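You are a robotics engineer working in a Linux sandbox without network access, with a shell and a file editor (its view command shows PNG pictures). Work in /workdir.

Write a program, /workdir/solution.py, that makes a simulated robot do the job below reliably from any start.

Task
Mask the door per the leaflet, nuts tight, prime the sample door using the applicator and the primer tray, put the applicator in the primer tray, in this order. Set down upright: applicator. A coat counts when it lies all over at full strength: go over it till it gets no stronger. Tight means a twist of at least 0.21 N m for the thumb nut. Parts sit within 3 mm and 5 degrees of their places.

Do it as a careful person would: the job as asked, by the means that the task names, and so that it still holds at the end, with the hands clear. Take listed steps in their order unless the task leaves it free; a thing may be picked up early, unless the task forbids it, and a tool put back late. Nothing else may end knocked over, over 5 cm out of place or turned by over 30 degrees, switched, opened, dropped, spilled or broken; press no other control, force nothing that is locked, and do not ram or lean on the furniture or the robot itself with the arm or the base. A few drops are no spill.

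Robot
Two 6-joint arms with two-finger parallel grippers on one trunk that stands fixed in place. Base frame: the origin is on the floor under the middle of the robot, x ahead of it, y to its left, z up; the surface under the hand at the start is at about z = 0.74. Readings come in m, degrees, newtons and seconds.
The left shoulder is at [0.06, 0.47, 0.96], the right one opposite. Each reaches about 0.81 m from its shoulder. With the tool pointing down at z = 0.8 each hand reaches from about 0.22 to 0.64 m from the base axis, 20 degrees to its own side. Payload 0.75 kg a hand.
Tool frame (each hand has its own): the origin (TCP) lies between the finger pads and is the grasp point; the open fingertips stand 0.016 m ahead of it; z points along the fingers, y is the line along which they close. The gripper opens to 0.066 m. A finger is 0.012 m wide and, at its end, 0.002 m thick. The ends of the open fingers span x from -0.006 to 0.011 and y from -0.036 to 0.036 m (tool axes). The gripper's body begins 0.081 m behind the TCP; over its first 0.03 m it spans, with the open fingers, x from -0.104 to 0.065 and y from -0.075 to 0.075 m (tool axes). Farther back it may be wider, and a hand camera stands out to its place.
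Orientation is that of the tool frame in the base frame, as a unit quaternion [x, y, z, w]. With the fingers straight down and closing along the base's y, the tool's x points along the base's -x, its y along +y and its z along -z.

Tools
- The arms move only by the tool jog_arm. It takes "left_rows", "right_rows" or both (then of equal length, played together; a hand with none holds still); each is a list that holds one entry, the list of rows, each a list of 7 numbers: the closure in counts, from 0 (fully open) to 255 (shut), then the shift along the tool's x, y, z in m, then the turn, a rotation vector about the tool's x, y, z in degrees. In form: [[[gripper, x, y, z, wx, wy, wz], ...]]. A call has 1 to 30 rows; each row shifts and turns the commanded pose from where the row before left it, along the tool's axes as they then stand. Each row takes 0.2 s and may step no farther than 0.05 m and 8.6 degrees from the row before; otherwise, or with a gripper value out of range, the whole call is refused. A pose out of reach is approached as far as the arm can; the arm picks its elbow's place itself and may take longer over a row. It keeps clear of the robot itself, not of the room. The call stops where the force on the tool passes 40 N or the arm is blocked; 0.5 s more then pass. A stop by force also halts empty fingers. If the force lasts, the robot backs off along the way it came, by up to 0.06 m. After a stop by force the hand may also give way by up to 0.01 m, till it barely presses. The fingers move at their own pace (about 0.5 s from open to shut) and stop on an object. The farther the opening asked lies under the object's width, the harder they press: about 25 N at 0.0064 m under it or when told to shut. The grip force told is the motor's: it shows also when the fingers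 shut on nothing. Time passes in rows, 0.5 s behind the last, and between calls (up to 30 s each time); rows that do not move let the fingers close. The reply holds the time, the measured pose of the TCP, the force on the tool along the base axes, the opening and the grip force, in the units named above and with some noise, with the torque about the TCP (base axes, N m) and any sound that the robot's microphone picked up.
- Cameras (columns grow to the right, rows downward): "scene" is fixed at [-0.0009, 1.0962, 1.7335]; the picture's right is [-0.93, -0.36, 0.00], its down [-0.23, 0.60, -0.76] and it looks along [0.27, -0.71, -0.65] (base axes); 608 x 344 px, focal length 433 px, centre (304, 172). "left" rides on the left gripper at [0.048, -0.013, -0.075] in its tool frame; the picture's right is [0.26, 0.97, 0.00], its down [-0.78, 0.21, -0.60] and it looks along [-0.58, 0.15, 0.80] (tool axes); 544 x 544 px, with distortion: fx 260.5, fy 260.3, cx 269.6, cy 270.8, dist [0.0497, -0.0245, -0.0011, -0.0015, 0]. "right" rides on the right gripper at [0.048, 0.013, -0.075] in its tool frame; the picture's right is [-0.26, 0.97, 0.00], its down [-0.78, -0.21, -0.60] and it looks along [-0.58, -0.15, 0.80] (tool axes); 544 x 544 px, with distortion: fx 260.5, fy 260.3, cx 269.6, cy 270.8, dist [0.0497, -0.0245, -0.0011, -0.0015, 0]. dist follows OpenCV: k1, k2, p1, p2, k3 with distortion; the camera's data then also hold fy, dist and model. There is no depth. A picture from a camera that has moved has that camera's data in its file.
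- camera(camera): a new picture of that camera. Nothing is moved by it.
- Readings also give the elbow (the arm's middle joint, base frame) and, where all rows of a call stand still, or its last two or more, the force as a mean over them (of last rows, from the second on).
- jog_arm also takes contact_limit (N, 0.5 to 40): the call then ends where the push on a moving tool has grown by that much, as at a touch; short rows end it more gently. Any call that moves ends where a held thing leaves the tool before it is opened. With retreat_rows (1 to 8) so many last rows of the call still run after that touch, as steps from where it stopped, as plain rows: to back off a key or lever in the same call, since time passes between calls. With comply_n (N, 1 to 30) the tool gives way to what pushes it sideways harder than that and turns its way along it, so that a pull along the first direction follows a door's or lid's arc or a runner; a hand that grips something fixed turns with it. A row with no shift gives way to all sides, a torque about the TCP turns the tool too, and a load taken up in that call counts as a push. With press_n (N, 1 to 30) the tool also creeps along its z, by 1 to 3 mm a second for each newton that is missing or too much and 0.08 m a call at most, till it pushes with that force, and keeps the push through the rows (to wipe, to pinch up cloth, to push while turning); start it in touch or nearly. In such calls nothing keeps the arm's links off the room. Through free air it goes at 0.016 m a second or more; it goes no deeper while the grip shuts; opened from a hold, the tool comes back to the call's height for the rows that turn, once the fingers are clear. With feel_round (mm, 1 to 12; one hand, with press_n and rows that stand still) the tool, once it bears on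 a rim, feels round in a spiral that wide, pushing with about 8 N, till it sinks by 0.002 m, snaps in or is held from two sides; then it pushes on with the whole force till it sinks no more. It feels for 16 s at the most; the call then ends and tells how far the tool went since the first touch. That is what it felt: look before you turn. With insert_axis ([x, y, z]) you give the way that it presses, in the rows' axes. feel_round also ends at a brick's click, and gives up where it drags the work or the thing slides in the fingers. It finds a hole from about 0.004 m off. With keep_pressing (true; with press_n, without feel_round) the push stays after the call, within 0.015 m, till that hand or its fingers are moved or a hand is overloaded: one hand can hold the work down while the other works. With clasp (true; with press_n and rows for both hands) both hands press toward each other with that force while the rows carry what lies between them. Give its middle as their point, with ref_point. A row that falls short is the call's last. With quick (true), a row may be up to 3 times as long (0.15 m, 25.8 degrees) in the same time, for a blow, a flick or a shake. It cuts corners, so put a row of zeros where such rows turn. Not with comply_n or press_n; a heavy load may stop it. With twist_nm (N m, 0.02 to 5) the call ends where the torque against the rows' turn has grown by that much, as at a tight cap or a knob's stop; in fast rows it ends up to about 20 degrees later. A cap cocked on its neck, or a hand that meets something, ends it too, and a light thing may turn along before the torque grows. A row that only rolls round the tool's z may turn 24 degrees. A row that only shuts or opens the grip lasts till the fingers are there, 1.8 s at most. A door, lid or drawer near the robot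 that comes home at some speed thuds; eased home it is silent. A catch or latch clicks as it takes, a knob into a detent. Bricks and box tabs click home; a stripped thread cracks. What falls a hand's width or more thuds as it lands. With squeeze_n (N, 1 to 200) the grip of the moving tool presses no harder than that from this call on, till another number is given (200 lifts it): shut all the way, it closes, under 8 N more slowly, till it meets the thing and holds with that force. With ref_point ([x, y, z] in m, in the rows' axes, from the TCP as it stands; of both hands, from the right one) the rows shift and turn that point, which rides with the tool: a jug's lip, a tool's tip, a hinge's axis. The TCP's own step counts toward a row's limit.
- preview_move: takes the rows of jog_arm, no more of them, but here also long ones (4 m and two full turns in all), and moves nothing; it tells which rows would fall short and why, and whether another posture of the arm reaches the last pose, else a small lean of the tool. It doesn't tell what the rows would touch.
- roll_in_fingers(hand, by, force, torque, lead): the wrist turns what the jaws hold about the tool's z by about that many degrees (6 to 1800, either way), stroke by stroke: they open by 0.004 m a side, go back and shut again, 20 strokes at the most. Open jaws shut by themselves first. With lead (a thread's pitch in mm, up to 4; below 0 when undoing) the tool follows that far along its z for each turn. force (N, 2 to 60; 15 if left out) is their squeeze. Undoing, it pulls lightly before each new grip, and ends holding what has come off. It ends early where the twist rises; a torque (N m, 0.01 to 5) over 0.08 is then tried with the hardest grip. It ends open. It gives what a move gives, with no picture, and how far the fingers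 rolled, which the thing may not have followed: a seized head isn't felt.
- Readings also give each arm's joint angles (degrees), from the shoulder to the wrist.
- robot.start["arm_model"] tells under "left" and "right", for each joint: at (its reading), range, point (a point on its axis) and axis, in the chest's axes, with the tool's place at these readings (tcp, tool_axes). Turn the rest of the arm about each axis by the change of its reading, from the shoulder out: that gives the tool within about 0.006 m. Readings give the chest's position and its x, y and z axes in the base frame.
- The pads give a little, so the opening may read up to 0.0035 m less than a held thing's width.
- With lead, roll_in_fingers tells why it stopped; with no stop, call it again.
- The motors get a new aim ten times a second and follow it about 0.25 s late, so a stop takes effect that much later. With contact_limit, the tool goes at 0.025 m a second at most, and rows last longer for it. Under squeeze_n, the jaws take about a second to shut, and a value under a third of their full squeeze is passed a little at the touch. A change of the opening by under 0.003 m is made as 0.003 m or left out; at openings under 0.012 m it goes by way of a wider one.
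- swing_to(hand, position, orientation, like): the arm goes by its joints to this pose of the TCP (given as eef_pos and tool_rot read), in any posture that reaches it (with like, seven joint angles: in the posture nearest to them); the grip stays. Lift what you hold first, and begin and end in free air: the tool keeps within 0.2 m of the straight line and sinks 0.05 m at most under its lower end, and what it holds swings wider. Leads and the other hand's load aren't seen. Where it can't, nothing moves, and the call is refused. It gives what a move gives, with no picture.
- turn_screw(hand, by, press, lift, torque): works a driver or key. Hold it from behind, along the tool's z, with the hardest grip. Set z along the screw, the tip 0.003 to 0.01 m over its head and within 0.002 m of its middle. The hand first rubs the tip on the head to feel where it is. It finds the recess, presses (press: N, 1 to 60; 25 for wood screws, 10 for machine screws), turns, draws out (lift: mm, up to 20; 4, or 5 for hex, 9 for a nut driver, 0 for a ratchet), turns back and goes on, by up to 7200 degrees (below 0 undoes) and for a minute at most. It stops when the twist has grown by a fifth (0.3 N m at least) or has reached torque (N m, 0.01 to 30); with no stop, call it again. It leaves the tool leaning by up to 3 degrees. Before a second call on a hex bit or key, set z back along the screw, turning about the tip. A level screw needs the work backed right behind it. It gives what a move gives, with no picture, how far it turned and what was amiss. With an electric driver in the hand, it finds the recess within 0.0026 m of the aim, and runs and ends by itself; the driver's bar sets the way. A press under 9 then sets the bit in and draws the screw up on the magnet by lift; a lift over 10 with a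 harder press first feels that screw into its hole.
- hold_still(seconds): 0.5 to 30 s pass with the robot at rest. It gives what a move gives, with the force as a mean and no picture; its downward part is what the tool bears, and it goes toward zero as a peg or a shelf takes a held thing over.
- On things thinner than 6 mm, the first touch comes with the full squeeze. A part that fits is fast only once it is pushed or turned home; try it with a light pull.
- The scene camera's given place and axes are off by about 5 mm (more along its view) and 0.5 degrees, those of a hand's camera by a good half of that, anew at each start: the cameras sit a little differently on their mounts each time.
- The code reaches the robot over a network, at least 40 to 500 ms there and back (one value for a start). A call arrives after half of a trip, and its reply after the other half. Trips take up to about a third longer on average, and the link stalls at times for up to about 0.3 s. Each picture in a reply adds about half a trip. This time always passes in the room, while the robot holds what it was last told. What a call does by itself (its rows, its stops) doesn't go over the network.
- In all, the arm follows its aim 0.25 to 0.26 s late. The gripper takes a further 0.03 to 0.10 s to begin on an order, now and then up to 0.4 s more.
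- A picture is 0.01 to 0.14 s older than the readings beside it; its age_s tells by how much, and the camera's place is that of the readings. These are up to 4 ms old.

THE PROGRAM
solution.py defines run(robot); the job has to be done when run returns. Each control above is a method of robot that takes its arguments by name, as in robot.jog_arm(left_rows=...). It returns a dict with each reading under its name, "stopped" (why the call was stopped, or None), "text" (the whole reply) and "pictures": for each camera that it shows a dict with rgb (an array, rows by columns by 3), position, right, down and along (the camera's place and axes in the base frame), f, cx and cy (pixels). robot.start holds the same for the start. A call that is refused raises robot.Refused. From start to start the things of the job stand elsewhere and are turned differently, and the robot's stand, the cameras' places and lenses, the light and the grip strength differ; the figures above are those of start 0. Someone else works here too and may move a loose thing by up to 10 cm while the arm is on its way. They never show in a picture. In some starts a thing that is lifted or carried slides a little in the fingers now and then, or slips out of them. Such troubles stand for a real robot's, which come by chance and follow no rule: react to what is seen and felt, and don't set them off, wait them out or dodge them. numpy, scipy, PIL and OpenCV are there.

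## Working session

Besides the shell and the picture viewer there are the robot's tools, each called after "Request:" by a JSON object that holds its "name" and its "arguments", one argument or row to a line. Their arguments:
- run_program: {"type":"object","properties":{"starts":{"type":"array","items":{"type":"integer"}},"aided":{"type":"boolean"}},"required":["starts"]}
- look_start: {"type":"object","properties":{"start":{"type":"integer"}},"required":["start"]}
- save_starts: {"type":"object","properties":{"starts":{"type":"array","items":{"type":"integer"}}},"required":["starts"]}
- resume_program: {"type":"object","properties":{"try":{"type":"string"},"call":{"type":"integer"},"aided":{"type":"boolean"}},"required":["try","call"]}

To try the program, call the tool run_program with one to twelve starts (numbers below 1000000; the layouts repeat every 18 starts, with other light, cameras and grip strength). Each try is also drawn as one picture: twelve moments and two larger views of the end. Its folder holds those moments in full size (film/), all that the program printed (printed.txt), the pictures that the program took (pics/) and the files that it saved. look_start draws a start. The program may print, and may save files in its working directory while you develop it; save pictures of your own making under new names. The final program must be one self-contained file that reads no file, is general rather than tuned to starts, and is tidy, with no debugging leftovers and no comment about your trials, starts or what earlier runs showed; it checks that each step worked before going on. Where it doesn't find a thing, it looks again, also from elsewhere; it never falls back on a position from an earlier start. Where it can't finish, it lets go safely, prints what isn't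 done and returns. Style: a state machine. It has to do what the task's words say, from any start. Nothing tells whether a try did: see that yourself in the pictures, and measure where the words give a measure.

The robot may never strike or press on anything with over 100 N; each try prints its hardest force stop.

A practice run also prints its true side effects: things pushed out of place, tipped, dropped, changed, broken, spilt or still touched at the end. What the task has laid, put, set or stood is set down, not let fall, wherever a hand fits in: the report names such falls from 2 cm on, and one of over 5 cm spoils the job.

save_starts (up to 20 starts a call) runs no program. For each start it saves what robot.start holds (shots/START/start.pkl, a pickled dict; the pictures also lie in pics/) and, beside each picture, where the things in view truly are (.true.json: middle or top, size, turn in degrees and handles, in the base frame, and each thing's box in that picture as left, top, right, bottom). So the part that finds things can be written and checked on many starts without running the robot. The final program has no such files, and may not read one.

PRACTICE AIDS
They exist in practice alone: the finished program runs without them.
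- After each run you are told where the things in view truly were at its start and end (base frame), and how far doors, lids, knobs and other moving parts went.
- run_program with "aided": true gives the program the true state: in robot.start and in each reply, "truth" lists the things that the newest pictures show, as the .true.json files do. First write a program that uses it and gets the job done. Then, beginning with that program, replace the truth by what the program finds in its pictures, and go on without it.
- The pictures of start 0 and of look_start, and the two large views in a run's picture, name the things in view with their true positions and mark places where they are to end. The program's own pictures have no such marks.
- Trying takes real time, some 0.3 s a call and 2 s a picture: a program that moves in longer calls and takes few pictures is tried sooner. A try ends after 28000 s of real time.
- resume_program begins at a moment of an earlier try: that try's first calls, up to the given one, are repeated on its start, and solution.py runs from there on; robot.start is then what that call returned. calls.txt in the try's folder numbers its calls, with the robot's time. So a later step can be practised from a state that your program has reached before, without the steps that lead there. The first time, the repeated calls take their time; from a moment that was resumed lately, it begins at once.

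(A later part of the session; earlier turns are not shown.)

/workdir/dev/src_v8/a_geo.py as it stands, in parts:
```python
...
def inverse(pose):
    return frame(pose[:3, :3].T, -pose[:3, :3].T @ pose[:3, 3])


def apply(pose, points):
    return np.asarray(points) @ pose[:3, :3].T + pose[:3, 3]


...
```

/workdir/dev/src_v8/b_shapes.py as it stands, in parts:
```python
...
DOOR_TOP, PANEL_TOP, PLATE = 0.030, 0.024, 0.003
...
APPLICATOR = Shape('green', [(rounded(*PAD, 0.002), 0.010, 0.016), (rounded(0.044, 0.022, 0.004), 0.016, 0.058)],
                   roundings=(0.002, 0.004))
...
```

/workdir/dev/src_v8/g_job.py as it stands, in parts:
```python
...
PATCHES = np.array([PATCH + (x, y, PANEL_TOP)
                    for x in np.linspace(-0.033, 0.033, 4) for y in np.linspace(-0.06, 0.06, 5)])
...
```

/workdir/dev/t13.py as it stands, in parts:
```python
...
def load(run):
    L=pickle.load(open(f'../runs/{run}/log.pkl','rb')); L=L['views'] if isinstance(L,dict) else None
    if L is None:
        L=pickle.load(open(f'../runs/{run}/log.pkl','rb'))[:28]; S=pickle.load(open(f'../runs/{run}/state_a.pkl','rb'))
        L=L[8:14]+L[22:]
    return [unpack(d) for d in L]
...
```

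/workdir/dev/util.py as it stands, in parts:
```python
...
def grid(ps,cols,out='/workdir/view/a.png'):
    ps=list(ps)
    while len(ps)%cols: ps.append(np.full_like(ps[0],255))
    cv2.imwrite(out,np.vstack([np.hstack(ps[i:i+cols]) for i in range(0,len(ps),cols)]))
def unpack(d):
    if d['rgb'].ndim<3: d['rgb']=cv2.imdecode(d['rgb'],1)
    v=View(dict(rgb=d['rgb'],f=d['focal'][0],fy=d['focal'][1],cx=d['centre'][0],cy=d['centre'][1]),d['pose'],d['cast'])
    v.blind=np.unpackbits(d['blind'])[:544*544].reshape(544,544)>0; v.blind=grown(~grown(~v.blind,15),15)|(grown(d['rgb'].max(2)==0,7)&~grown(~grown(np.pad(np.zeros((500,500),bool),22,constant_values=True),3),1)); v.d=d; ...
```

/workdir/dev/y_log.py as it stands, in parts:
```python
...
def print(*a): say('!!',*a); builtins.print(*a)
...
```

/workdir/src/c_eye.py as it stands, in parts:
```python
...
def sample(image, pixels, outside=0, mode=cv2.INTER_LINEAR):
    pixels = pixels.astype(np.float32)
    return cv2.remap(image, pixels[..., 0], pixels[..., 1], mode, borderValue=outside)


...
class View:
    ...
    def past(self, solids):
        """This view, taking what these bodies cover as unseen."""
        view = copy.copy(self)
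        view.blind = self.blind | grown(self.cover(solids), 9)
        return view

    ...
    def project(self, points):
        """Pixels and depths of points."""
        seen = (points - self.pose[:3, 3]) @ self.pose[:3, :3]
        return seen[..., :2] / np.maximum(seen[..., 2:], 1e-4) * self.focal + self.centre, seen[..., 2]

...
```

Request:
{"name": "run_program", "arguments": {
  "starts": [139,1036,1056,1025,1153,1067,1102,1095,1072,1014,1039,1107]
}}

```text
start 139: the program ran to its end; ended at 1444 s after 486 calls; force stops 0; side effects: none; picture: runs/051_start139/film.png
truly, at the start (base frame, m): end shield middle [0.434, 0.273, 0.75], turned 81.0 degrees; side shield middle [0.414, 0.38, 0.751], turned -2.0 degrees; end shield middle [0.428, -0.134, 0.75], turned -96.0 degrees; side shield middle [0.403, 0.553, 0.751], turned -34.0 degrees; thumb nut middle [0.27, -0.325, 0.754], turned 170.0 degrees; thumb nut middle [0.534, -0.212, 0.754], turned -130.0 degrees; applicator middle [0.544, -0.316, 0.769], turned 135.0 degrees; sample door middle [0.445, 0.08, 0.761], turned -90.0 degrees; primer tray middle [0.407, -0.361, 0.749], turned 106.0 degrees; mask tray top [0.407, -0.361, 0.744], turned 106.0 degrees; leaflet middle [0.715, 0.092, 0.873], turned -81.0 degrees
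truly, at the end (base frame, m): side shield middle [0.361, 0.079, 0.781], turned 90.0 degrees; end shield middle [0.445, -0.02, 0.781], turned -90.0 degrees; side shield middle [0.529, 0.079, 0.781], turned -90.0 degrees; thumb nut middle [0.337, 0.08, 0.79], turned 7.0 degrees; thumb nut middle [0.553, 0.08, 0.79], turned -109.0 degrees; applicator middle [0.409, -0.359, 0.779], turned -44.0 degrees; sample door middle [0.445, 0.08, 0.761], turned -90.0 degrees; primer tray middle [0.408, -0.36, 0.749], turned 106.0 degrees; mask tray top [0.408, -0.36, 0.744], turned 106.0 degrees
the far thumb nut is down and resists with 0.25 N m
the near thumb nut is down and resists with 0.23 N m

start 1036: the program ran to its end; ended at 1420 s after 457 calls; force stops 0; side effects: none; picture: runs/051_start1036/film.png
truly, at the start (base frame, m): end shield middle [0.384, 0.291, 0.75], turned -90.0 degrees; side shield middle [0.465, 0.384, 0.751], turned -1.0 degrees; end shield middle [0.422, -0.128, 0.75], turned -89.0 degrees; side shield middle [0.457, 0.526, 0.751], turned -22.0 degrees; thumb nut middle [0.31, -0.056, 0.754], turned 17.0 degrees; thumb nut middle [0.6, -0.228, 0.754], turned -94.0 degrees; applicator middle [0.318, -0.241, 0.769], turned 140.0 degrees; sample door middle [0.445, 0.08, 0.761], turned -90.0 degrees; primer tray middle [0.508, -0.232, 0.749], turned 93.0 degrees; mask tray top [0.508, -0.232, 0.744], turned 93.0 degrees; leaflet middle [0.714, 0.178, 0.873], turned -91.0 degrees
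truly, at the end (base frame, m): end shield middle [0.445, 0.179, 0.781], turned -90.0 degrees; side shield middle [0.529, 0.079, 0.781], turned -90.0 degrees; end shield middle [0.445, -0.02, 0.781], turned -90.0 degrees; side shield middle [0.361, 0.079, 0.781], turned 90.0 degrees; thumb nut middle [0.553, 0.08, 0.79], turned 56.0 degrees; thumb nut middle [0.337, 0.08, 0.79], turned -99.0 degrees; applicator middle [0.509, -0.23, 0.779], turned 93.0 degrees; sample door middle [0.445, 0.08, 0.761], turned -90.0 degrees; primer tray middle [0.508, -0.232, 0.749], turned 93.0 degrees; mask tray top [0.508, -0.232, 0.744], turned 93.0 degrees
the far thumb nut is down and resists with 0.28 N m
the near thumb nut is down and resists with 0.26 N m

start 1056: the program ran to its end; ended at 1402 s after 517 calls; force stops 0; side effects: none; picture: runs/051_start1056/film.png
truly, at the start (base frame, m): end shield middle [0.459, 0.318, 0.75], turned -94.0 degrees; side shield middle [0.477, 0.415, 0.751], turned 4.0 degrees; end shield middle [0.448, -0.094, 0.75], turned -90.0 degrees; side shield middle [0.496, 0.605, 0.751], turned 50.0 degrees; thumb nut middle [0.274, 0.035, 0.754], turned -19.0 degrees; thumb nut middle [0.327, -0.022, 0.754], turned -165.0 degrees; applicator middle [0.352, -0.206, 0.769], turned 38.0 degrees; sample door middle [0.445, 0.13, 0.761], turned -90.0 degrees; primer tray middle [0.432, -0.313, 0.749], turned 91.0 degrees; mask tray top [0.432, -0.313, 0.744], turned 91.0 degrees
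truly, at the end (base frame, m): end shield middle [0.445, 0.23, 0.781], turned -90.0 degrees; side shield middle [0.361, 0.13, 0.781], turned 90.0 degrees; end shield middle [0.446, 0.03, 0.781], turned -90.0 degrees; side shield middle [0.529, 0.13, 0.781], turned -90.0 degrees; thumb nut middle [0.553, 0.13, 0.79], turned 60.0 degrees; thumb nut middle [0.337, 0.13, 0.79], turned 124.0 degrees; applicator middle [0.433, -0.313, 0.779], turned 105.0 degrees; sample door middle [0.445, 0.13, 0.761], turned -90.0 degrees; primer tray middle [0.432, -0.313, 0.749], turned 91.0 degrees; mask tray top [0.432, -0.313, 0.744], turned 91.0 degrees
mount: the left arm was stopped: stopped in row 8 (left hand): the held thing left the tool; the commanded pose is now the measured one
the far thumb nut is down and resists with 0.24 N m
the near thumb nut is down and resists with 0.21 N m

start 1025: the program ran to its end; ended at 1468 s after 550 calls; force stops 0; side effects: none; picture: runs/051_start1025/film.png
truly, at the start (base frame, m): end shield middle [0.516, 0.278, 0.75], turned -94.0 degrees; side shield middle [0.471, 0.368, 0.751], turned 2.0 degrees; end shield middle [0.49, -0.115, 0.75], turned -93.0 degrees; side shield middle [0.476, 0.553, 0.751], turned -54.0 degrees; thumb nut middle [0.302, 0.048, 0.754], turned -104.0 degrees; thumb nut middle [0.525, -0.398, 0.754], turned 11.0 degrees; applicator middle [0.325, -0.204, 0.769], turned 77.0 degrees; sample door middle [0.495, 0.08, 0.761], turned -90.0 degrees; primer tray middle [0.625, -0.232, 0.749], turned -90.0 degrees; mask tray top [0.625, -0.232, 0.744], turned -90.0 degrees
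truly, at the end (base frame, m): end shield middle [0.495, 0.179, 0.781], turned -90.0 degrees; side shield middle [0.412, 0.079, 0.781], turned 90.0 degrees; end shield middle [0.496, -0.02, 0.781], turned -90.0 degrees; side shield middle [0.579, 0.079, 0.781], turned -90.0 degrees; thumb nut middle [0.603, 0.08, 0.79], turned -66.0 degrees; thumb nut middle [0.387, 0.08, 0.79], turned -38.0 degrees; applicator middle [0.627, -0.232, 0.779], turned -121.0 degrees; sample door middle [0.495, 0.08, 0.761], turned -90.0 degrees; primer tray middle [0.625, -0.232, 0.749], turned -90.0 degrees; mask tray top [0.625, -0.232, 0.744], turned -90.0 degrees
the far thumb nut is down and resists with 0.33 N m
the near thumb nut is down and resists with 0.26 N m

start 1153: the program ran to its end; ended at 1323 s after 491 calls; force stops 0; side effects: none; picture: runs/051_start1153/film.png
truly, at the start (base frame, m): end shield middle [0.547, 0.367, 0.75], turned -91.0 degrees; side shield middle [0.469, 0.464, 0.751], turned -4.0 degrees; end shield middle [0.375, -0.112, 0.75], turned -174.0 degrees; side shield middle [0.453, 0.617, 0.751], turned 155.0 degrees; thumb nut middle [0.492, -0.307, 0.754], turned 23.0 degrees; thumb nut middle [0.29, -0.154, 0.754], turned -74.0 degrees; applicator middle [0.341, -0.295, 0.769], turned -69.0 degrees; sample door middle [0.445, 0.18, 0.761], turned -90.0 degrees; primer tray middle [0.515, -0.064, 0.749], turned 27.0 degrees; mask tray top [0.515, -0.064, 0.744], turned 27.0 degrees
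truly, at the end (base frame, m): end shield middle [0.445, 0.28, 0.781], turned -90.0 degrees; side shield middle [0.362, 0.179, 0.781], turned 90.0 degrees; end shield middle [0.445, 0.08, 0.781], turned -90.0 degrees; side shield middle [0.528, 0.18, 0.781], turned -90.0 degrees; thumb nut middle [0.337, 0.18, 0.79], turned 95.0 degrees; thumb nut middle [0.553, 0.18, 0.79], turned -10.0 degrees; applicator middle [0.517, -0.066, 0.779], turned -48.0 degrees; sample door middle [0.445, 0.18, 0.761], turned -90.0 degrees; primer tray middle [0.515, -0.064, 0.749], turned 27.0 degrees; mask tray top [0.515, -0.064, 0.744], turned 27.0 degrees
mount: the left arm was stopped: stopped in row 4 (left hand): the held thing left the tool; the commanded pose is now the measured one
the far thumb nut is down and resists with 0.33 N m
the near thumb nut is down and resists with 0.26 N m

start 1067: the program ran to its end; ended at 1385 s after 523 calls; force stops 0; side effects: none; picture: runs/051_start1067/film.png
truly, at the start (base frame, m): end shield middle [0.452, 0.376, 0.75], turned -91.0 degrees; side shield middle [0.464, 0.466, 0.751], turned -3.0 degrees; end shield middle [0.461, -0.054, 0.75], turned -68.0 degrees; side shield middle [0.543, 0.618, 0.751], turned 11.0 degrees; thumb nut middle [0.303, -0.249, 0.754], turned -176.0 degrees; thumb nut middle [0.456, -0.168, 0.754], turned -111.0 degrees; applicator middle [0.29, 0.005, 0.769], turned -81.0 degrees; sample door middle [0.445, 0.18, 0.761], turned -90.0 degrees; primer tray middle [0.421, -0.289, 0.749], turned -142.0 degrees; mask tray top [0.421, -0.289, 0.744], turned -142.0 degrees; leaflet middle [0.752, 0.2, 0.873], turned -80.0 degrees
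truly, at the end (base frame, m): end shield middle [0.445, 0.28, 0.781], turned -90.0 degrees; side shield middle [0.529, 0.18, 0.781], turned -90.0 degrees; end shield middle [0.444, 0.08, 0.781], turned 90.0 degrees; side shield middle [0.362, 0.18, 0.781], turned 90.0 degrees; thumb nut middle [0.337, 0.18, 0.79], turned 57.0 degrees; thumb nut middle [0.553, 0.18, 0.79], turned -148.0 degrees; applicator middle [0.422, -0.29, 0.779], turned -69.0 degrees; sample door middle [0.445, 0.18, 0.761], turned -90.0 degrees; primer tray middle [0.421, -0.289, 0.749], turned -142.0 degrees; mask tray top [0.421, -0.289, 0.744], turned -142.0 degrees
the far thumb nut is down and resists with 0.31 N m
the near thumb nut is down and resists with 0.24 N m

start 1102: the program ran to its end; ended at 1253 s after 461 calls; force stops 0; side effects: none; picture: runs/051_start1102/film.png
truly, at the start (base frame, m): end shield middle [0.412, 0.353, 0.75], turned -88.0 degrees; side shield middle [0.575, 0.448, 0.751], turned -3.0 degrees; end shield middle [0.434, -0.033, 0.75], turned -91.0 degrees; side shield middle [0.436, 0.632, 0.751], turned -39.0 degrees; thumb nut middle [0.419, -0.12, 0.754], turned -175.0 degrees; thumb nut middle [0.284, 0.093, 0.754], turned -22.0 degrees; applicator middle [0.448, -0.364, 0.769], turned 130.0 degrees; sample door middle [0.445, 0.13, 0.761], turned -90.0 degrees; primer tray middle [0.458, -0.229, 0.749], turned 174.0 degrees; mask tray top [0.458, -0.229, 0.744], turned 174.0 degrees; leaflet middle [0.756, 0.038, 0.873], turned -94.0 degrees
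truly, at the end (base frame, m): end shield middle [0.445, 0.23, 0.781], turned -90.0 degrees; side shield middle [0.529, 0.13, 0.781], turned -90.0 degrees; end shield middle [0.445, 0.03, 0.781], turned -90.0 degrees; side shield middle [0.362, 0.129, 0.781], turned 90.0 degrees; thumb nut middle [0.337, 0.13, 0.79], turned -123.0 degrees; thumb nut middle [0.553, 0.13, 0.79], turned -110.0 degrees; applicator middle [0.462, -0.225, 0.779], turned -81.0 degrees; sample door middle [0.445, 0.13, 0.761], turned -90.0 degrees; primer tray middle [0.459, -0.229, 0.749], turned 174.0 degrees; mask tray top [0.459, -0.229, 0.744], turned 174.0 degrees
the far thumb nut is down and resists with 0.30 N m
the near thumb nut is down and resists with 0.23 N m

start 1095: the program ran to its end; ended at 1157 s after 433 calls; force stops 0; side effects: none; picture: runs/051_start1095/film.png
truly, at the start (base frame, m): end shield middle [0.401, 0.278, 0.75], turned -89.0 degrees; side shield middle [0.367, 0.363, 0.751], turned -2.0 degrees; end shield middle [0.424, -0.203, 0.75], turned 2.0 degrees; side shield middle [0.456, 0.532, 0.751], turned 21.0 degrees; thumb nut middle [0.32, -0.265, 0.754], turned -144.0 degrees; thumb nut middle [0.344, -0.195, 0.754], turned -19.0 degrees; applicator middle [0.32, -0.406, 0.769], turned 94.0 degrees; sample door middle [0.395, 0.08, 0.761], turned -90.0 degrees; primer tray middle [0.552, -0.225, 0.749], turned 170.0 degrees; mask tray top [0.552, -0.225, 0.744], turned 170.0 degrees; leaflet middle [0.735, -0.009, 0.873], turned -90.0 degrees
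truly, at the end (base frame, m): end shield middle [0.396, 0.18, 0.781], turned -90.0 degrees; side shield middle [0.312, 0.079, 0.781], turned 90.0 degrees; end shield middle [0.396, -0.019, 0.781], turned 90.0 degrees; side shield middle [0.478, 0.079, 0.781], turned -90.0 degrees; thumb nut middle [0.287, 0.08, 0.79], turned 68.0 degrees; thumb nut middle [0.503, 0.08, 0.79], turned 34.0 degrees; applicator middle [0.555, -0.223, 0.779], turned -100.0 degrees; sample door middle [0.395, 0.08, 0.761], turned -90.0 degrees; primer tray middle [0.552, -0.225, 0.749], turned 170.0 degrees; mask tray top [0.552, -0.225, 0.744], turned 170.0 degrees
the far thumb nut is down and resists with 0.23 N m
the near thumb nut is down and resists with 0.33 N m

start 1072: the program ran to its end; ended at 1425 s after 468 calls; force stops 0; side effects: none; picture: runs/051_start1072/film.png
truly, at the start (base frame, m): end shield middle [0.384, 0.292, 0.75], turned -90.0 degrees; side shield middle [0.464, 0.385, 0.751], turned -1.0 degrees; end shield middle [0.422, -0.128, 0.75], turned -89.0 degrees; side shield middle [0.457, 0.527, 0.751], turned -22.0 degrees; thumb nut middle [0.31, -0.056, 0.754], turned 17.0 degrees; thumb nut middle [0.601, -0.228, 0.754], turned -94.0 degrees; applicator middle [0.318, -0.241, 0.769], turned 140.0 degrees; sample door middle [0.445, 0.08, 0.761], turned -90.0 degrees; primer tray middle [0.508, -0.232, 0.749], turned 93.0 degrees; mask tray top [0.508, -0.232, 0.744], turned 93.0 degrees
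truly, at the end (base frame, m): end shield middle [0.445, 0.18, 0.781], turned -90.0 degrees; side shield middle [0.529, 0.08, 0.781], turned -90.0 degrees; end shield middle [0.444, -0.02, 0.781], turned -90.0 degrees; side shield middle [0.361, 0.079, 0.781], turned 90.0 degrees; thumb nut middle [0.553, 0.08, 0.79], turned 52.0 degrees; thumb nut middle [0.337, 0.08, 0.79], turned -92.0 degrees; applicator middle [0.513, -0.232, 0.779], turned 92.0 degrees; sample door middle [0.445, 0.08, 0.761], turned -90.0 degrees; primer tray middle [0.508, -0.232, 0.749], turned 93.0 degrees; mask tray top [0.508, -0.232, 0.744], turned 93.0 degrees
the far thumb nut is down and resists with 0.34 N m
the near thumb nut is down and resists with 0.24 N m

start 1014: the program ran to its end; ended at 1298 s after 498 calls; force stops 0; side effects: none; picture: runs/051_start1014/film.png
truly, at the start (base frame, m): end shield middle [0.432, 0.186, 0.75], turned -90.0 degrees; side shield middle [0.416, 0.312, 0.751], turned -164.0 degrees; end shield middle [0.489, -0.215, 0.75], turned -92.0 degrees; side shield middle [0.456, 0.487, 0.751], turned -23.0 degrees; thumb nut middle [0.275, -0.035, 0.754], turned -79.0 degrees; thumb nut middle [0.319, -0.178, 0.754], turned 54.0 degrees; applicator middle [0.373, -0.415, 0.769], turned 8.0 degrees; sample door middle [0.445, -0.02, 0.761], turned -90.0 degrees; primer tray middle [0.742, -0.312, 0.749], turned -95.0 degrees; mask tray top [0.742, -0.312, 0.744], turned -95.0 degrees; leaflet middle [0.71, 0.09, 0.873], turned -81.0 degrees
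truly, at the end (base frame, m): end shield middle [0.445, 0.08, 0.781], turned -90.0 degrees; side shield middle [0.529, -0.02, 0.781], turned -90.0 degrees; end shield middle [0.445, -0.12, 0.781], turned -90.0 degrees; side shield middle [0.362, -0.02, 0.781], turned 90.0 degrees; thumb nut middle [0.337, -0.02, 0.79], turned -61.0 degrees; thumb nut middle [0.553, -0.02, 0.79], turned -51.0 degrees; applicator middle [0.744, -0.312, 0.779], turned -64.0 degrees; sample door middle [0.445, -0.02, 0.761], turned -90.0 degrees; primer tray middle [0.742, -0.312, 0.749], turned -95.0 degrees; mask tray top [0.742, -0.312, 0.744], turned -95.0 degrees
the far thumb nut is down and resists with 0.21 N m
the near thumb nut is down and resists with 0.27 N m

start 1039: the program ran to its end; ended at 1348 s after 509 calls; force stops 0; side effects: none; picture: runs/051_start1039/film.png
truly, at the start (base frame, m): end shield middle [0.434, 0.273, 0.75], turned 81.0 degrees; side shield middle [0.413, 0.38, 0.751], turned -2.0 degrees; end shield middle [0.428, -0.133, 0.75], turned -96.0 degrees; side shield middle [0.403, 0.553, 0.751], turned -34.0 degrees; thumb nut middle [0.27, -0.325, 0.754], turned 170.0 degrees; thumb nut middle [0.534, -0.212, 0.754], turned -130.0 degrees; applicator middle [0.544, -0.316, 0.769], turned 135.0 degrees; sample door middle [0.445, 0.08, 0.761], turned -90.0 degrees; primer tray middle [0.407, -0.36, 0.749], turned 106.0 degrees; mask tray top [0.407, -0.36, 0.744], turned 106.0 degrees
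truly, at the end (base frame, m): side shield middle [0.362, 0.08, 0.781], turned 90.0 degrees; end shield middle [0.446, -0.02, 0.781], turned -90.0 degrees; side shield middle [0.529, 0.08, 0.781], turned -90.0 degrees; thumb nut middle [0.337, 0.08, 0.79], turned -4.0 degrees; thumb nut middle [0.553, 0.08, 0.79], turned -111.0 degrees; applicator middle [0.408, -0.36, 0.779], turned -43.0 degrees; sample door middle [0.445, 0.08, 0.761], turned -90.0 degrees; primer tray middle [0.408, -0.36, 0.749], turned 106.0 degrees; mask tray top [0.408, -0.36, 0.744], turned 106.0 degrees
the far thumb nut is down and resists with 0.22 N m
the near thumb nut is down and resists with 0.25 N m

start 1107: the program ran to its end; ended at 1569 s after 625 calls; force stops 0; side effects: none; picture: runs/051_start1107/film.png
truly, at the start (base frame, m): end shield middle [0.472, 0.288, 0.75], turned -107.0 degrees; side shield middle [0.558, 0.403, 0.751], turned 0.0 degrees; end shield middle [0.294, -0.251, 0.75], turned -179.0 degrees; side shield middle [0.456, 0.522, 0.751], turned 1.0 degrees; thumb nut middle [0.373, -0.22, 0.754], turned 160.0 degrees; thumb nut middle [0.429, -0.242, 0.754], turned -79.0 degrees; applicator middle [0.394, -0.119, 0.769], turned 72.0 degrees; sample door middle [0.445, 0.08, 0.761], turned -90.0 degrees; primer tray middle [0.536, -0.306, 0.749], turned 73.0 degrees; mask tray top [0.536, -0.306, 0.744], turned 73.0 degrees
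truly, at the end (base frame, m): end shield middle [0.444, 0.181, 0.781], turned -90.0 degrees; side shield middle [0.528, 0.08, 0.781], turned -90.0 degrees; end shield middle [0.445, -0.02, 0.781], turned -90.0 degrees; side shield middle [0.362, 0.079, 0.781], turned 90.0 degrees; thumb nut middle [0.337, 0.08, 0.79], turned 35.0 degrees; thumb nut middle [0.553, 0.08, 0.79], turned -172.0 degrees; applicator middle [0.536, -0.305, 0.779], turned 88.0 degrees; sample door middle [0.445, 0.08, 0.761], turned -90.0 degrees; primer tray middle [0.536, -0.306, 0.749], turned 73.0 degrees; mask tray top [0.536, -0.306, 0.744], turned 73.0 degrees
mount: the end shield is not where it was
the far thumb nut is down and resists with 0.20 N m
the near thumb nut is down and resists with 0.22 N m
not confirmed: that the far thumb nut is tight
```

```bash
cd /workdir/dev && cat t41.py; cat t43.py; cat t52.py; grep -A60 "== TIGHTEN" ../runs/051_start1107/out.txt | grep -v "hold\|check" | cut -c1-150 | head -90
```

```text
from util import *
from g_job import *
import re
ims=[]
for s in range(90,102):
    L=pickle.load(open(f'../runs/032_start{s}/log.pkl','rb')); txt=open(f'../runs/032_start{s}/out.txt').read()
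    n=[int(m) for m in re.findall(r'(\d+)\s+coat',txt)][-1]
    c=[d for d in L if n-14<=d['n']<=n+8]
    best=None
    for d in c:
        v=unpack(d); b=v.past([apply(d['tool']@inverse(d['hold']),s_) for s_ in APPLICATOR.solids]) if d['load'] else v
        px,dep=b.project(PATCHES); vis=((sample(b.blind.astype(np.float32),px,1)<0.01)&(dep>0.03)).mean()
        if best is None or vis>best[0]: best=(vis,v)
    v=best[1]
    g=np.stack(np.meshgrid(np.linspace(0.06,-0.06,260),np.linspace(0.09,-0.09,390),[PANEL_TOP],indexing='ij'),-1)[:,:,0]
    im=sample(v.rgb,v.project(g)[0],0,cv2.INTER_CUBIC)[:,:,::-1].copy(); cv2.putText(im,str(s),(3,14),0,.5,(0,0,255)); ims.append(im)
grid(ims,3)
from util import *
from g_job import *
import re
ims=[]
for s in sys.argv[1:]:
  L=pickle.load(open(f'../runs/{s}/log.pkl','rb')); txt=open(f'../runs/{s}/out.txt').read()
  ns=[int(m) for m in re.findall(r'(\d+)\s+coat',txt)]
  for d in L:
    if d['n'] in ns:
        v=unpack(d); P=d['tool']@inverse(d['hold']); 
        g=np.stack(np.meshgrid(np.linspace(0.05,-0.05,200),np.linspace(0.08,-0.08,320),[PANEL_TOP],indexing='ij'),-1)[:,:,0]
        im=cv2.GaussianBlur(sample(v.rgb,v.project(g)[0],0,cv2.INTER_CUBIC)*v.balance,(0,0),1.5)
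        w=np.log((im[...,0]+1)/(im[...,2]+1))
        im=cv2.applyColorMap(np.clip((w+0.05)/0.25*255,0,255).astype(np.uint8),cv2.COLORMAP_VIRIDIS)
        cv2.putText(im,'%s %d yaw %d'%(s[9:],d['n'],np.arctan2(P[1,0],P[0,0])/DEG),(3,14),0,.5,(0,0,255)); ims.append(im)
grid(ims,5)
import re,glob,sys,numpy as np
for f in sorted(sum([glob.glob(f'../runs/{r}_*/out.txt') for r in sys.argv[1:]],[])):
    cur=None
    for l in open(f):
        m=re.search(r'strokes (\w+) (-?\d+) (-?\d+) (-?\d+)',l)
        if m: cur=dict(h=m.groups(),s=[])
        m=re.search(r'stroke z ([\d.]+) .* turn (-?\d+) .* twist (\S+)',l)
        if m and m[3]!='None': cur['s'].append((float(m[1]),int(m[2])%360,float(m[3])))
        m=re.search(r'resists with (\S+)',l)
        if m:
            s=np.array(cur['s']); free=s[s[:,0]>=38.5]; near=s[s[:,0]<38.5]
            b=np.median(np.r_[0.1,free[:,2]])
            print(f[8:-8].replace('start',''),cur['h'][0][0],'%3s'%cur['h'][1],'b%5.2f'%b,'first %3d'%((free[0,2]-b)*100 if len(free) else 0),'z%.1f'%near[-3:,0].mean(),'ov%4d'%near[:,1].sum(),' '.join(('%d'%((t-b)*100) if a<=52 else '(%d)'%((t-b)*100)) for z,a,t in near[:26]))
 236 == TIGHTEN real 736 cpu 86 sim 558
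 236   strokes left 35 22 -98
 239   height True d 0.168 z 44.0->43.8 47 0.98 -1.00 [0.98 0.28]
 243   stroke z 44.1 46 0.94 -1.00 turn 70 drift [ 0.37 -0.5  -0.37] twist -0.185 w 0.027
 246   stroke z 43.8 45 0.90 -1.00 turn 93 drift [0.65 0.41 0.21] twist -0.107 w 0.026
 249   stroke z 43.5 46 0.94 -1.00 turn 120 drift [-0.38 -0.48 -0.27] twist 0.064 w 0.027
 252   stroke z 43.3 45 0.92 -1.00 turn 119 drift [ 0.07 -0.72 -0.17] twist 0.207 w 0.027
 255   stroke z 42.4 45 0.92 -1.00 turn 120 drift [-0.26 -0.53 -0.25] twist 0.059 w 0.027
 258   stroke z 42.1 45 0.90 -1.00 turn 119 drift [-0.28 -1.01 -0.11] twist 0.062 w 0.026
 261   stroke z 41.8 44 0.90 -1.00 turn 119 drift [ 0.44  0.18 -0.47] twist 0.208 w 0.026
 264   stroke z 41.5 45 0.92 -1.00 turn 119 drift [ 0.65 -0.57 -0.14] twist 0.126 w 0.026
 268   stroke z 41.0 44 0.88 -1.00 turn 118 drift [ 0.71 -0.62 -0.15] twist 0.138 w 0.026
 271   stroke z 40.6 45 0.92 -1.00 turn 119 drift [1.15 0.56 0.15] twist 0.011 w 0.026
 274   stroke z 40.2 44 0.90 -1.00 turn 120 drift [ 1.11 -1.12 -0.04] twist 0.097 w 0.026
 278   stroke z 39.8 43 0.86 -1.00 turn 119 drift [ 0.34 -1.84  0.76] twist 0.061 w 0.026
 283   stroke z 39.5 42 0.86 -1.00 turn 119 drift [ 0.54 -1.29 -0.2 ] twist 0.082 w 0.026
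 287   stroke z 39.1 46 0.94 -1.00 turn 118 drift [ 0.35 -1.4  -0.03] twist 0.281 w 0.026
 290   stroke z 38.5 45 0.92 -1.00 turn 119 drift [ 1.7   0.09 -0.  ] twist 0.129 w 0.026
 293   stroke z 38.1 46 0.94 -1.00 turn 119 drift [ 2.26  0.39 -0.01] twist 0.179 w 0.026
 297   stroke z 37.5 47 0.94 -1.00 turn 112 drift [ 0.27 -2.04  0.05] twist -0.054 w 0.026
 300   stroke z 37.3 46 0.94 -1.00 turn 36 drift [ 0.32 -0.21 -0.18] twist -0.102 w 0.027
 303   stroke z 37.3 47 0.96 -1.00 turn 47 drift [1.42 1.05 0.48] twist -0.224 w 0.026
 306   stroke z 36.9 45 0.92 -1.00 turn 40 drift [0.69 0.87 0.15] twist -0.149 w 0.027
 309   stroke z 36.8 44 0.90 -1.00 turn 33 drift [ 0.22 -0.1   0.15] twist -0.11 w 0.026
 312   stroke z 36.8 46 0.94 -1.00 turn 44 drift [ 0.16  0.04 -0.04] twist -0.137 w 0.026
 315   stroke z 36.5 47 0.96 -1.00 turn 37 drift [ 1.29 -1.34  0.56] twist 0.163 w 0.026
 318   stroke z 36.3 47 0.96 -1.00 turn 47 drift [ 0.7  -1.01  0.15] twist 0.449 w 0.026
 321   stroke z 36.6 45 0.90 -1.00 turn 41 drift [0.15 1.11 0.44] twist 0.002 w 0.026
 324   stroke z 36.5 46 0.94 -1.00 turn 34 drift [-1.14  0.63  0.25] twist 0.187 w 0.027
 327   stroke z 36.6 46 0.94 -1.00 turn 45 drift [-0.1   0.49 -0.07] twist 0.23 w 0.026
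 330   stroke z 36.5 44 0.90 -1.00 turn 39 drift [-0.7   0.79  0.16] twist 0.164 w 0.027
 333   stroke z 36.5 46 0.94 -1.00 turn 32 drift [-0.02 -0.75 -0.19] twist 0.143 w 0.027
 336   stroke z 36.4 46 0.94 -1.00 turn 43 drift [-0.46 -0.19  0.23] twist 0.077 w 0.026
 339   stroke z 36.5 47 0.96 -1.00 turn 36 drift [-0.47  0.85  0.05] twist 0.135 w 0.027
 342   stroke z 36.4 47 0.96 -1.00 turn 47 drift [0.87 0.06 0.21] twist 0.343 w 0.026
 345   stroke z 36.4 45 0.92 -1.00 turn 40 drift [ 0.29  0.52 -0.2 ] twist 0.034 w 0.026
 348   stroke z 36.7 47 0.96 -1.00 turn 33 drift [-0.46 -0.45  0.17] twist 0.194 w 0.027
 352   stroke z 36.4 45 0.94 -1.00 turn 44 drift [ 0.43  1.26 -0.13] twist 0.096 w 0.026
 355   stroke z 36.6 45 0.90 -1.00 turn 38 drift [ 0.92 -1.24 -0.34] twist 0.116 w 0.027
 358   stroke z 36.5 45 0.90 -1.00 turn 48 drift [ 0.19 -0.22  0.06] twist 0.252 w 0.026
 361   stroke z 36.6 44 0.90 -1.00 turn 42 drift [ 0.45 -0.98 -0.12] twist 0.086 w 0.027
 364   stroke z 36.4 44 0.90 -1.00 turn 35 drift [-0.8  -0.69 -0.15] twist 0.178 w 0.027
 367   stroke z 36.5 45 0.92 -1.00 turn 46 drift [ 0.18  1.93 -0.5 ] twist 0.082 w 0.026
 370   stroke z 36.4 44 0.90 -1.00 turn 39 drift [ 0.17 -1.06 -0.17] twist 0.065 w 0.027
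 373   stroke z 36.5 47 0.96 -1.00 turn 32 drift [-0.61 -0.36 -0.05] twist 0.191 w 0.027
 376   stroke z 36.4 44 0.88 -1.00 turn 44 drift [ 1.42 -2.42  0.22] twist 0.136 w 0.027
 379   stroke z 36.3 44 0.88 -1.00 turn 37 drift [ 0.2  -0.04 -0.1 ] twist 0.092 w 0.027
 382   stroke z 36.4 46 0.92 -1.00 turn 48 drift [ 0.16 -1.09  0.21] twist 0.142 w 0.026
 385   stroke z 36.3 46 0.92 -1.00 turn 41 drift [-0.17 -1.05  0.08] twist 0.171 w 0.027
 388   stroke z 36.4 44 0.88 -1.00 turn 34 drift [-0.09  0.49  0.01] twist 0.218 w 0.027
 391   stroke z 36.3 45 0.92 -1.00 turn 45 drift [ 0.14 -0.58 -0.1 ] twist 0.111 w 0.026
 394   stroke z 36.4 45 0.90 -1.00 turn 38 drift [ 1.13 -0.96  0.22] twist 0.234 w 0.027
 397   stroke z 36.5 45 0.90 -1.00 turn 31 drift [-0.25 -0.69  0.14] twist 0.234 w 0.027
 400   stroke z 36.3 46 0.94 -1.00 turn 42 drift [ 0.76 -0.42  0.  ] twist 0.129 w 0.027
 403   stroke z 36.3 43 0.88 -1.00 turn 36 drift [ 0.12 -0.07  0.18] twist 0.269 w 0.027
 406   stroke z 36.3 47 0.96 -1.00 turn 47 drift [ 0.75 -0.33 -0.12] twist 0.016 w 0.026
 410   stroke z 36.4 44 0.88 -1.00 turn 38 drift [0.5  1.83 0.03] twist 0.202 w 0.027
 413   stroke z 36.3 46 0.96 -1.00 turn 32 drift [ 0.69  0.69 -0.17] twist 0.287 w 0.027
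 416   stroke z 36.4 46 0.92 -1.00 turn 44 drift [ 0.11  0.78 -0.14] twist 0.126 w 0.027
 420   stroke z 36.6 46 0.94 -1.00 turn 37 drift [-0.64 -0.63 -0.16] twist 0.256 w 0.027
 423   stroke z 36.5 45 0.92 -1.00 turn 48 drift [-0.1  -0.67 -0.14] twist 0.038 w 0.026
--
 446 == TIGHTEN real 1279 cpu 103 sim 1068
 446   strokes left 0 51 -159
 448   height True d 0.176 z 44.0->44.2 38 0.93 -1.00 [0.29 0.24]
 452   stroke z 44.1 38 0.88 -1.00 turn 70 drift [ 0.45 -0.33 -0.1 ] twist 0.099 w 0.027
 456   stroke z 44.4 35 0.83 -1.00 turn 93 drift [ 1.48  1.34 -0.37] twist 0.119 w 0.026
 459   stroke z 43.9 38 0.86 -1.00 turn 124 drift [-0.01 -0.09 -0.76] twist 0.062 w 0.027
 463   stroke z 42.4 39 0.91 -1.00 turn 165 drift [ 1.51  1.25 -1.06] twist 0.098 w 0.027
 467   stroke z 42.2 39 0.91 -1.00 turn -151 drift [ 1.18 -0.95 -0.62] twist 0.058 w 0.027
 471   stroke z 41.4 41 0.95 -1.00 turn -151 drift [ 1.82 -0.6  -0.74] twist 0.12 w 0.027
 475   stroke z 40.8 38 0.88 -1.00 turn -151 drift [ 1.72  1.36 -0.74] twist -0.011 w 0.027
 479   stroke z 40.1 40 0.93 -1.00 turn -151 drift [ 1.36  0.66 -0.64] twist 0.079 w 0.027
 483   stroke z 39.6 41 0.95 -1.00 turn -151 drift [ 0.72 -0.56 -0.87] twist 0.09 w 0.027
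 488   stroke z 38.5 40 0.93 -1.00 turn -150 drift [ 1.62  0.21 -0.71] twist 0.05 w 0.027
 493   stroke z 37.8 41 0.95 -1.00 turn 174 drift [ 0.05 -1.88 -0.2 ] twist -0.0 w 0.026
 496   stroke z 37.7 38 0.88 -1.00 turn 43 drift [-0.33 -0.14 -0.19] twist 0.069 w 0.026
 499   stroke z 37.4 37 0.86 -1.00 turn 77 drift [-0.55 -1.19 -0.01] twist 0.041 w 0.026
 503   stroke z 37.0 40 0.91 -1.00 turn 47 drift [-0.38 -0.53 -0.16] twist 0.09 w 0.026
 507   stroke z 36.7 39 0.91 -1.00 turn 40 drift [ 0.1   0.29 -0.11] twist 0.019 w 0.027
 510   stroke z 36.6 41 0.95 -1.00 turn 33 drift [0.19 0.02 0.1 ] twist 0.11 w 0.026
 513   stroke z 36.4 42 1.00 -1.00 turn 44 drift [ 0.17  0.89 -0.32] twist 0.14 w 0.026
 516   stroke z 36.3 37 0.90 -1.00 turn 35 drift [ 0.05  2.05 -0.41] twist 0.51 w 0.026
 520   stroke z 36.4 41 0.95 -1.00 turn 47 drift [ 0.14  2.16 -0.12] twist 0.62 w 0.026
 523   stroke z 36.1 42 0.98 -1.00 turn 41 drift [-1.64  2.42 -0.33] twist 0.279 w 0.026
 526   stroke z 36.2 42 0.98 -1.00 turn 34 drift [-1.68  1.12 -0.13] twist 0.31 w 0.027
 528 !! the near thumb nut is down and resists with 0.22 N m
 528 == DIP real 1515 cpu 112 sim 1311
 528 take applicator right lean 28 head 90 at [ -50.74 -197.92   -0.13] -108
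 537   miss [-0.18 -0.37  3.12  0.34  0.43 -0.19] grip 28.6
```

```bash
cd /workdir/dev && for f in e50 e51 e52; do echo "--- $f"; cat $f.py; done; ls ../runs | grep -E "^03[5-9]|^040" | head -40; cat ../runs/038_*/out.txt | cut -c1-200 | tail -40
```

```text
--- e50
from y_log import *
def shot(job,label):
    cell=job.cell; arm=cell.holder(); coat_warmth(cell,arm); say('SHOT',label); flush()
def run(robot):
    job=restore(robot,'032_start99/state_0469.pkl'); cell=job.cell; app=job.the(PAD_TOOL)
    def raster():
        arm,(middle,*c)=cell.fetch(app,[wipe_station(cell,app)],[job.tray_station()])
        cell.hover(arm,middle,0.02)
        path=[]
        for k,t in enumerate(np.linspace(0,1,5)):
            a,b=c[0]*(1-t)+c[1]*t,c[3]*(1-t)+c[2]*t
            path+=[a,b][::1 if k%2==0 else -1]
        rub(cell,arm,[middle,*path,*path[::-1][1:]])
    shot(job,'before')
    raster(); shot(job,'raster no dip')
    raster(); shot(job,'raster no dip 2')
    job.dip(); raster(); shot(job,'raster after dip')
    job.wipe(); shot(job,'loops after dip')
    job.dip(); job.wipe(); shot(job,'loops after dip 3')
    flush()
--- e51
from y_log import *
def run(robot):
    job=restore(robot,'034_start112/state_0245.pkl')
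    drive(job, lambda j: j.state is State.DIP)
--- e52
from y_log import *
def run(robot):
    job=restore(robot,'037_start121/state_0378.pkl'); c=job.cell
    n=job.seats[4].part
    def truth(a):
        p=apply(inverse(c.base),n.pose[:3,3])
        u=[u for u in c.robot.camera(camera=a.name)['truth'] if u['name']=='thumb nut' and np.linalg.norm(np.array(u['centre'][:2])-p[:2])<.03]
        return u and (u[0]['yaw'],u[0]['foot_top_z'])
    try:
        arm,grasp,headings=stroke_plan(c,n); m=np.mean(headings)
        reach_round(c,arm,n,stroke_pose(n,grasp,m))
        def tw(): ax=arm.tool[:3,2]; return round(np.dot(arm.reply[arm.name+'_ft_torque'],ax)/ax[2],3)
        def sweep(tag,a,b,step):
            arm.closure=closure_for(STROKE_OPENING); swivel(arm,n,grasp,headings,m+a*DEG)
            arm.settle(stroke_pose(n,grasp,m+a*DEG),0.001,THUMB_NUT.pad,0.005,4); arm.grip(0)
            for k in np.arange(a+step,b,step):
                arm.trace([stroke_pose(n,grasp,m+k*DEG)],free=False,rest=False); say(tag,k,tw(),truth(arm))
        sweep('tighten',15,-26,-2)
        sweep('undo',-25,26,2)
        sweep('undo2',-25,26,2)
        sweep('undo3',-25,26,2)
        sweep('forward free',25,-26,-2)
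    finally: flush()
035_start112
036_start112
037_start114
037_start115
037_start116
037_start117
037_start118
037_start119
037_start120
037_start121
037_start122
037_start123
037_start124
037_start125
038_start121
039_start126
039_start127
039_start128
039_start129
039_start130
039_start131
039_start132
039_start133
039_start134
039_start135
039_start136
039_start137
040_start137
 556 undo3 -3 0.013 (-72.0, [0.776, 0.804])
 558 undo3 -1 -0.003 (-69.0, [0.776, 0.804])
 560 undo3 1 0.123 (-67.0, [0.776, 0.804])
 562 undo3 3 -0.043 (-65.0, [0.776, 0.804])
 564 undo3 5 0.117 (-63.0, [0.776, 0.804])
 566 undo3 7 0.113 (-61.0, [0.776, 0.804])
 568 undo3 9 0.107 (-59.0, [0.776, 0.804])
 570 undo3 11 0.113 (-57.0, [0.776, 0.804])
 572 undo3 13 0.106 (-55.0, [0.776, 0.804])
 574 undo3 15 0.07 (-53.0, [0.776, 0.804])
 576 undo3 17 0.089 (-51.0, [0.776, 0.804])
 578 undo3 19 0.073 (-49.0, [0.776, 0.804])
 580 undo3 21 0.071 (-47.0, [0.776, 0.804])
 582 undo3 23 0.086 (-45.0, [0.776, 0.804])
 584 undo3 25 0.12 (-43.0, [0.776, 0.804])
 590 forward free 23 -0.069 (-45.0, [0.776, 0.804])
 592 forward free 21 -0.138 (-47.0, [0.776, 0.804])
 594 forward free 19 -0.072 (-49.0, [0.776, 0.804])
 596 forward free 17 -0.096 (-51.0, [0.776, 0.804])
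 598 forward free 15 -0.108 (-53.0, [0.776, 0.804])
 600 forward free 13 -0.088 (-55.0, [0.776, 0.804])
 602 forward free 11 -0.087 (-57.0, [0.776, 0.804])
 604 forward free 9 -0.121 (-59.0, [0.776, 0.804])
 606 forward free 7 -0.087 (-61.0, [0.776, 0.804])
 608 forward free 5 -0.101 (-63.0, [0.776, 0.804])
 610 forward free 3 -0.009 (-65.0, [0.776, 0.804])
 612 forward free 1 0.001 (-67.0, [0.776, 0.804])
 614 forward free -1 -0.009 (-69.0, [0.776, 0.804])
 616 forward free -3 -0.068 (-71.0, [0.776, 0.804])
 618 forward free -5 -0.026 (-73.0, [0.776, 0.804])
 620 forward free -7 0.018 (-75.0, [0.776, 0.804])
 622 forward free -9 -0.012 (-76.0, [0.776, 0.804])
 624 forward free -11 -0.004 (-78.0, [0.776, 0.804])
 626 forward free -13 -0.027 (-81.0, [0.776, 0.804])
 628 forward free -15 0.044 (-83.0, [0.776, 0.804])
 630 forward free -17 0.022 (-83.0, [0.776, 0.804])
 632 forward free -19 0.012 (-85.0, [0.776, 0.804])
 634 forward free -21 0.047 (-86.0, [0.776, 0.804])
 636 forward free -23 0.033 (-87.0, [0.776, 0.804])
 638 forward free -25 0.016 (-88.0, [0.776, 0.804])
```

```bash
cd /workdir/dev && cat > t61.py <<'E'
from util import *
from g_job import *
import re
ims=[]
for run in sorted(sum([glob.glob(f'../runs/{r}_*') for r in sys.argv[1:]],[])):
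    L=pickle.load(open(run+'/log.pkl','rb')); txt=open(run+'/out.txt').read()
    ns=[int(m) for m in re.findall(r'(\d+)\s+coat',txt)]
    if not ns: continue
    n=ns[-1]
    c=[d for d in L if n-14<=d['n']<=n+8]
    best=None
    for d in c:
        v=unpack(d); b=v.past([apply(d['tool']@inverse(d['hold']),s_) for s_ in APPLICATOR.solids]) if d['load'] else v
        px,dep=b.project(PATCHES); vis=((sample(b.blind.astype(np.float32),px,1)<0.01)&(dep>0.03)).mean()
        if best is None or vis>best[0]: best=(vis,v)
    v=best[1]
    g=np.stack(np.meshgrid(np.linspace(0.13,-0.13,260),np.linspace(0.135,-0.135,270),[PANEL_TOP],indexing='ij'),-1)[:,:,0]
    im=np.clip(sample(v.rgb,v.project(g)[0],0,cv2.INTER_CUBIC)*v.balance,0,255).astype(np.uint8)[:,:,::-1].copy(); cv2.putText(im,run.split('start')[1]+' r%d'%len(ns),(3,14),0,.5,(0,255,255)); ims.append(im)
    last=txt[txt.rfind('coat\n'):].split(']]')[0]; w=np.array(re.findall(r'-?\d+\.\d*|nan',last),float); print(run[8:],len(ns),'max %.2f'%np.nanmax(w),'nan',np.isnan(w).sum())
grid(ims,6)
E
python t61.py 042 051
```

```text
042_start138 2 max 0.09 nan 0
042_start140 3 max 0.08 nan 0
042_start141 2 max 0.11 nan 0
042_start142 3 max 0.06 nan 0
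042_start143 2 max 0.07 nan 0
042_start144 2 max 0.10 nan 0
042_start145 3 max 0.10 nan 0
042_start146 2 max 0.06 nan 0
042_start147 3 max 0.09 nan 0
042_start148 2 max 0.08 nan 0
042_start149 2 max 0.00 nan 0
051_start1014 3 max 0.11 nan 0
051_start1025 4 max 0.09 nan 0
051_start1036 2 max 0.08 nan 0
051_start1039 2 max 0.08 nan 0
051_start1056 2 max 0.08 nan 0
051_start1067 3 max 0.00 nan 0
051_start1072 2 max 0.08 nan 0
051_start1095 2 max 0.11 nan 0
051_start1102 2 max 0.08 nan 0
051_start1107 2 max 0.08 nan 0
051_start1153 3 max 0.08 nan 0
051_start139 3 max 0.09 nan 0
```

View /workdir/view/a.png

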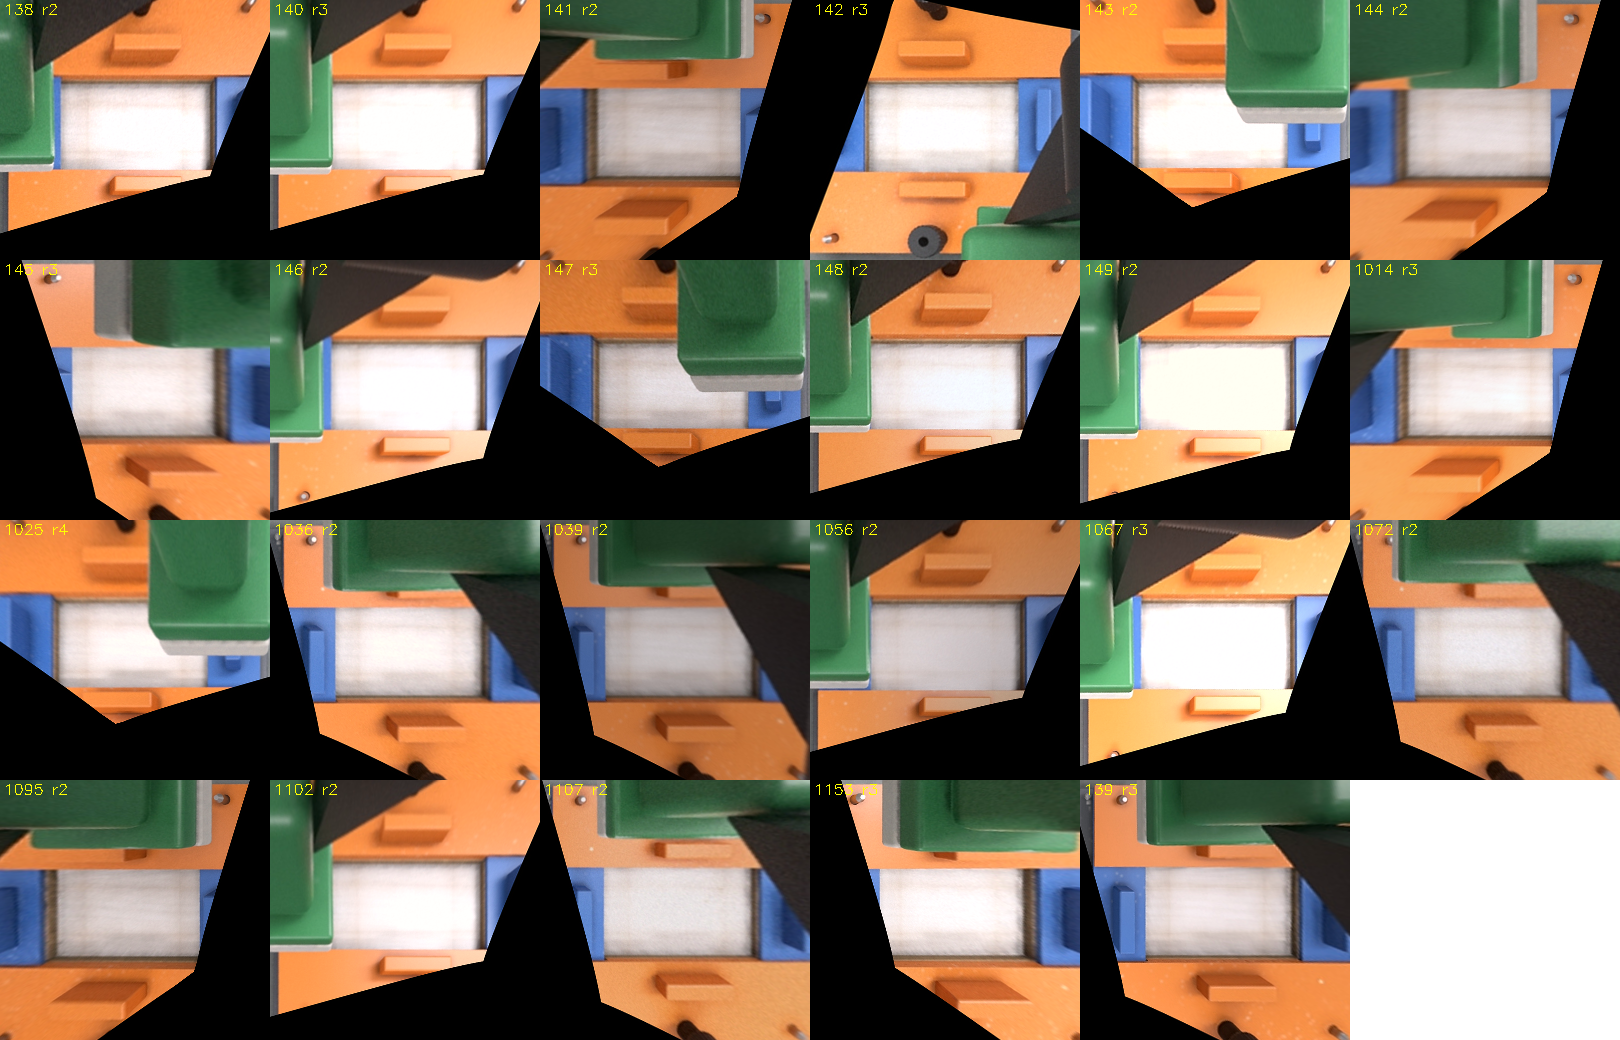

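```bash
cd /workdir/dev && ls -d ../runs/033* && grep -A5 "coat\|SHOT" ../runs/033*/out.txt | grep -v "hold\|check" | cut -c1-100 | head -70; python t43.py $(basename ../runs/033*)
```

```text
../runs/033_start99
 472   coat
 [[0.08 0.06 0.06 0.07 0.09]
 [0.02 0.   0.   0.   0.04]
 [0.03 0.   0.   0.   0.05]
 [0.07 0.03 0.02 0.04 0.06]]
 472 SHOT before
 487   coat
 [[0.09 0.06 0.06 0.08 0.09]
 [0.   0.   0.   0.   0.  ]
 [0.   0.   0.   0.   0.03]
 [0.07 0.   0.   0.01 0.07]]
 487 SHOT raster no dip
 502   coat
 [[0.09 0.04 0.05 0.06 0.09]
 [0.   0.   0.   0.   0.  ]
 [0.   0.   0.   0.   0.01]
 [0.05 0.   0.   0.   0.07]]
 502 SHOT raster no dip 2
 506 set_down [-18. -38.  24.] -90
 507   release at [-17.63 -39.18  24.43]
--
 566   coat
 [[0.08 0.07 0.07 0.08 0.08]
 [0.01 0.   0.   0.   0.01]
 [0.03 0.   0.   0.   0.02]
 [0.08 0.03 0.01 0.02 0.06]]
 566 SHOT raster after dip
 580   coat
 [[0.05 0.   0.01 0.02 0.09]
 [0.   0.   0.   0.   0.  ]
 [0.   0.   0.   0.   0.  ]
 [0.03 0.   0.   0.   0.01]]
 583   coat
 [[0.08 0.07 0.06 0.07 0.08]
 [0.05 0.   0.   0.   0.04]
 [0.05 0.   0.   0.   0.05]
 [0.07 0.04 0.04 0.05 0.07]]
 583 SHOT loops after dip
 587 set_down [-18. -38.  24.] -90
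 588   release at [-17.88 -39.54  24.83]
--
 642   coat
 [[0.   0.   0.   0.   0.02]
 [0.   0.   0.   0.   0.  ]
 [0.   0.   0.   0.   0.  ]
 [0.   0.   0.   0.   0.  ]]
 645   coat
 [[0.09 0.07 0.06 0.07 0.09]
 [0.04 0.   0.   0.   0.05]
 [0.05 0.   0.   0.   0.05]
 [0.07 0.04 0.03 0.05 0.06]]
 645 SHOT loops after dip 3
```

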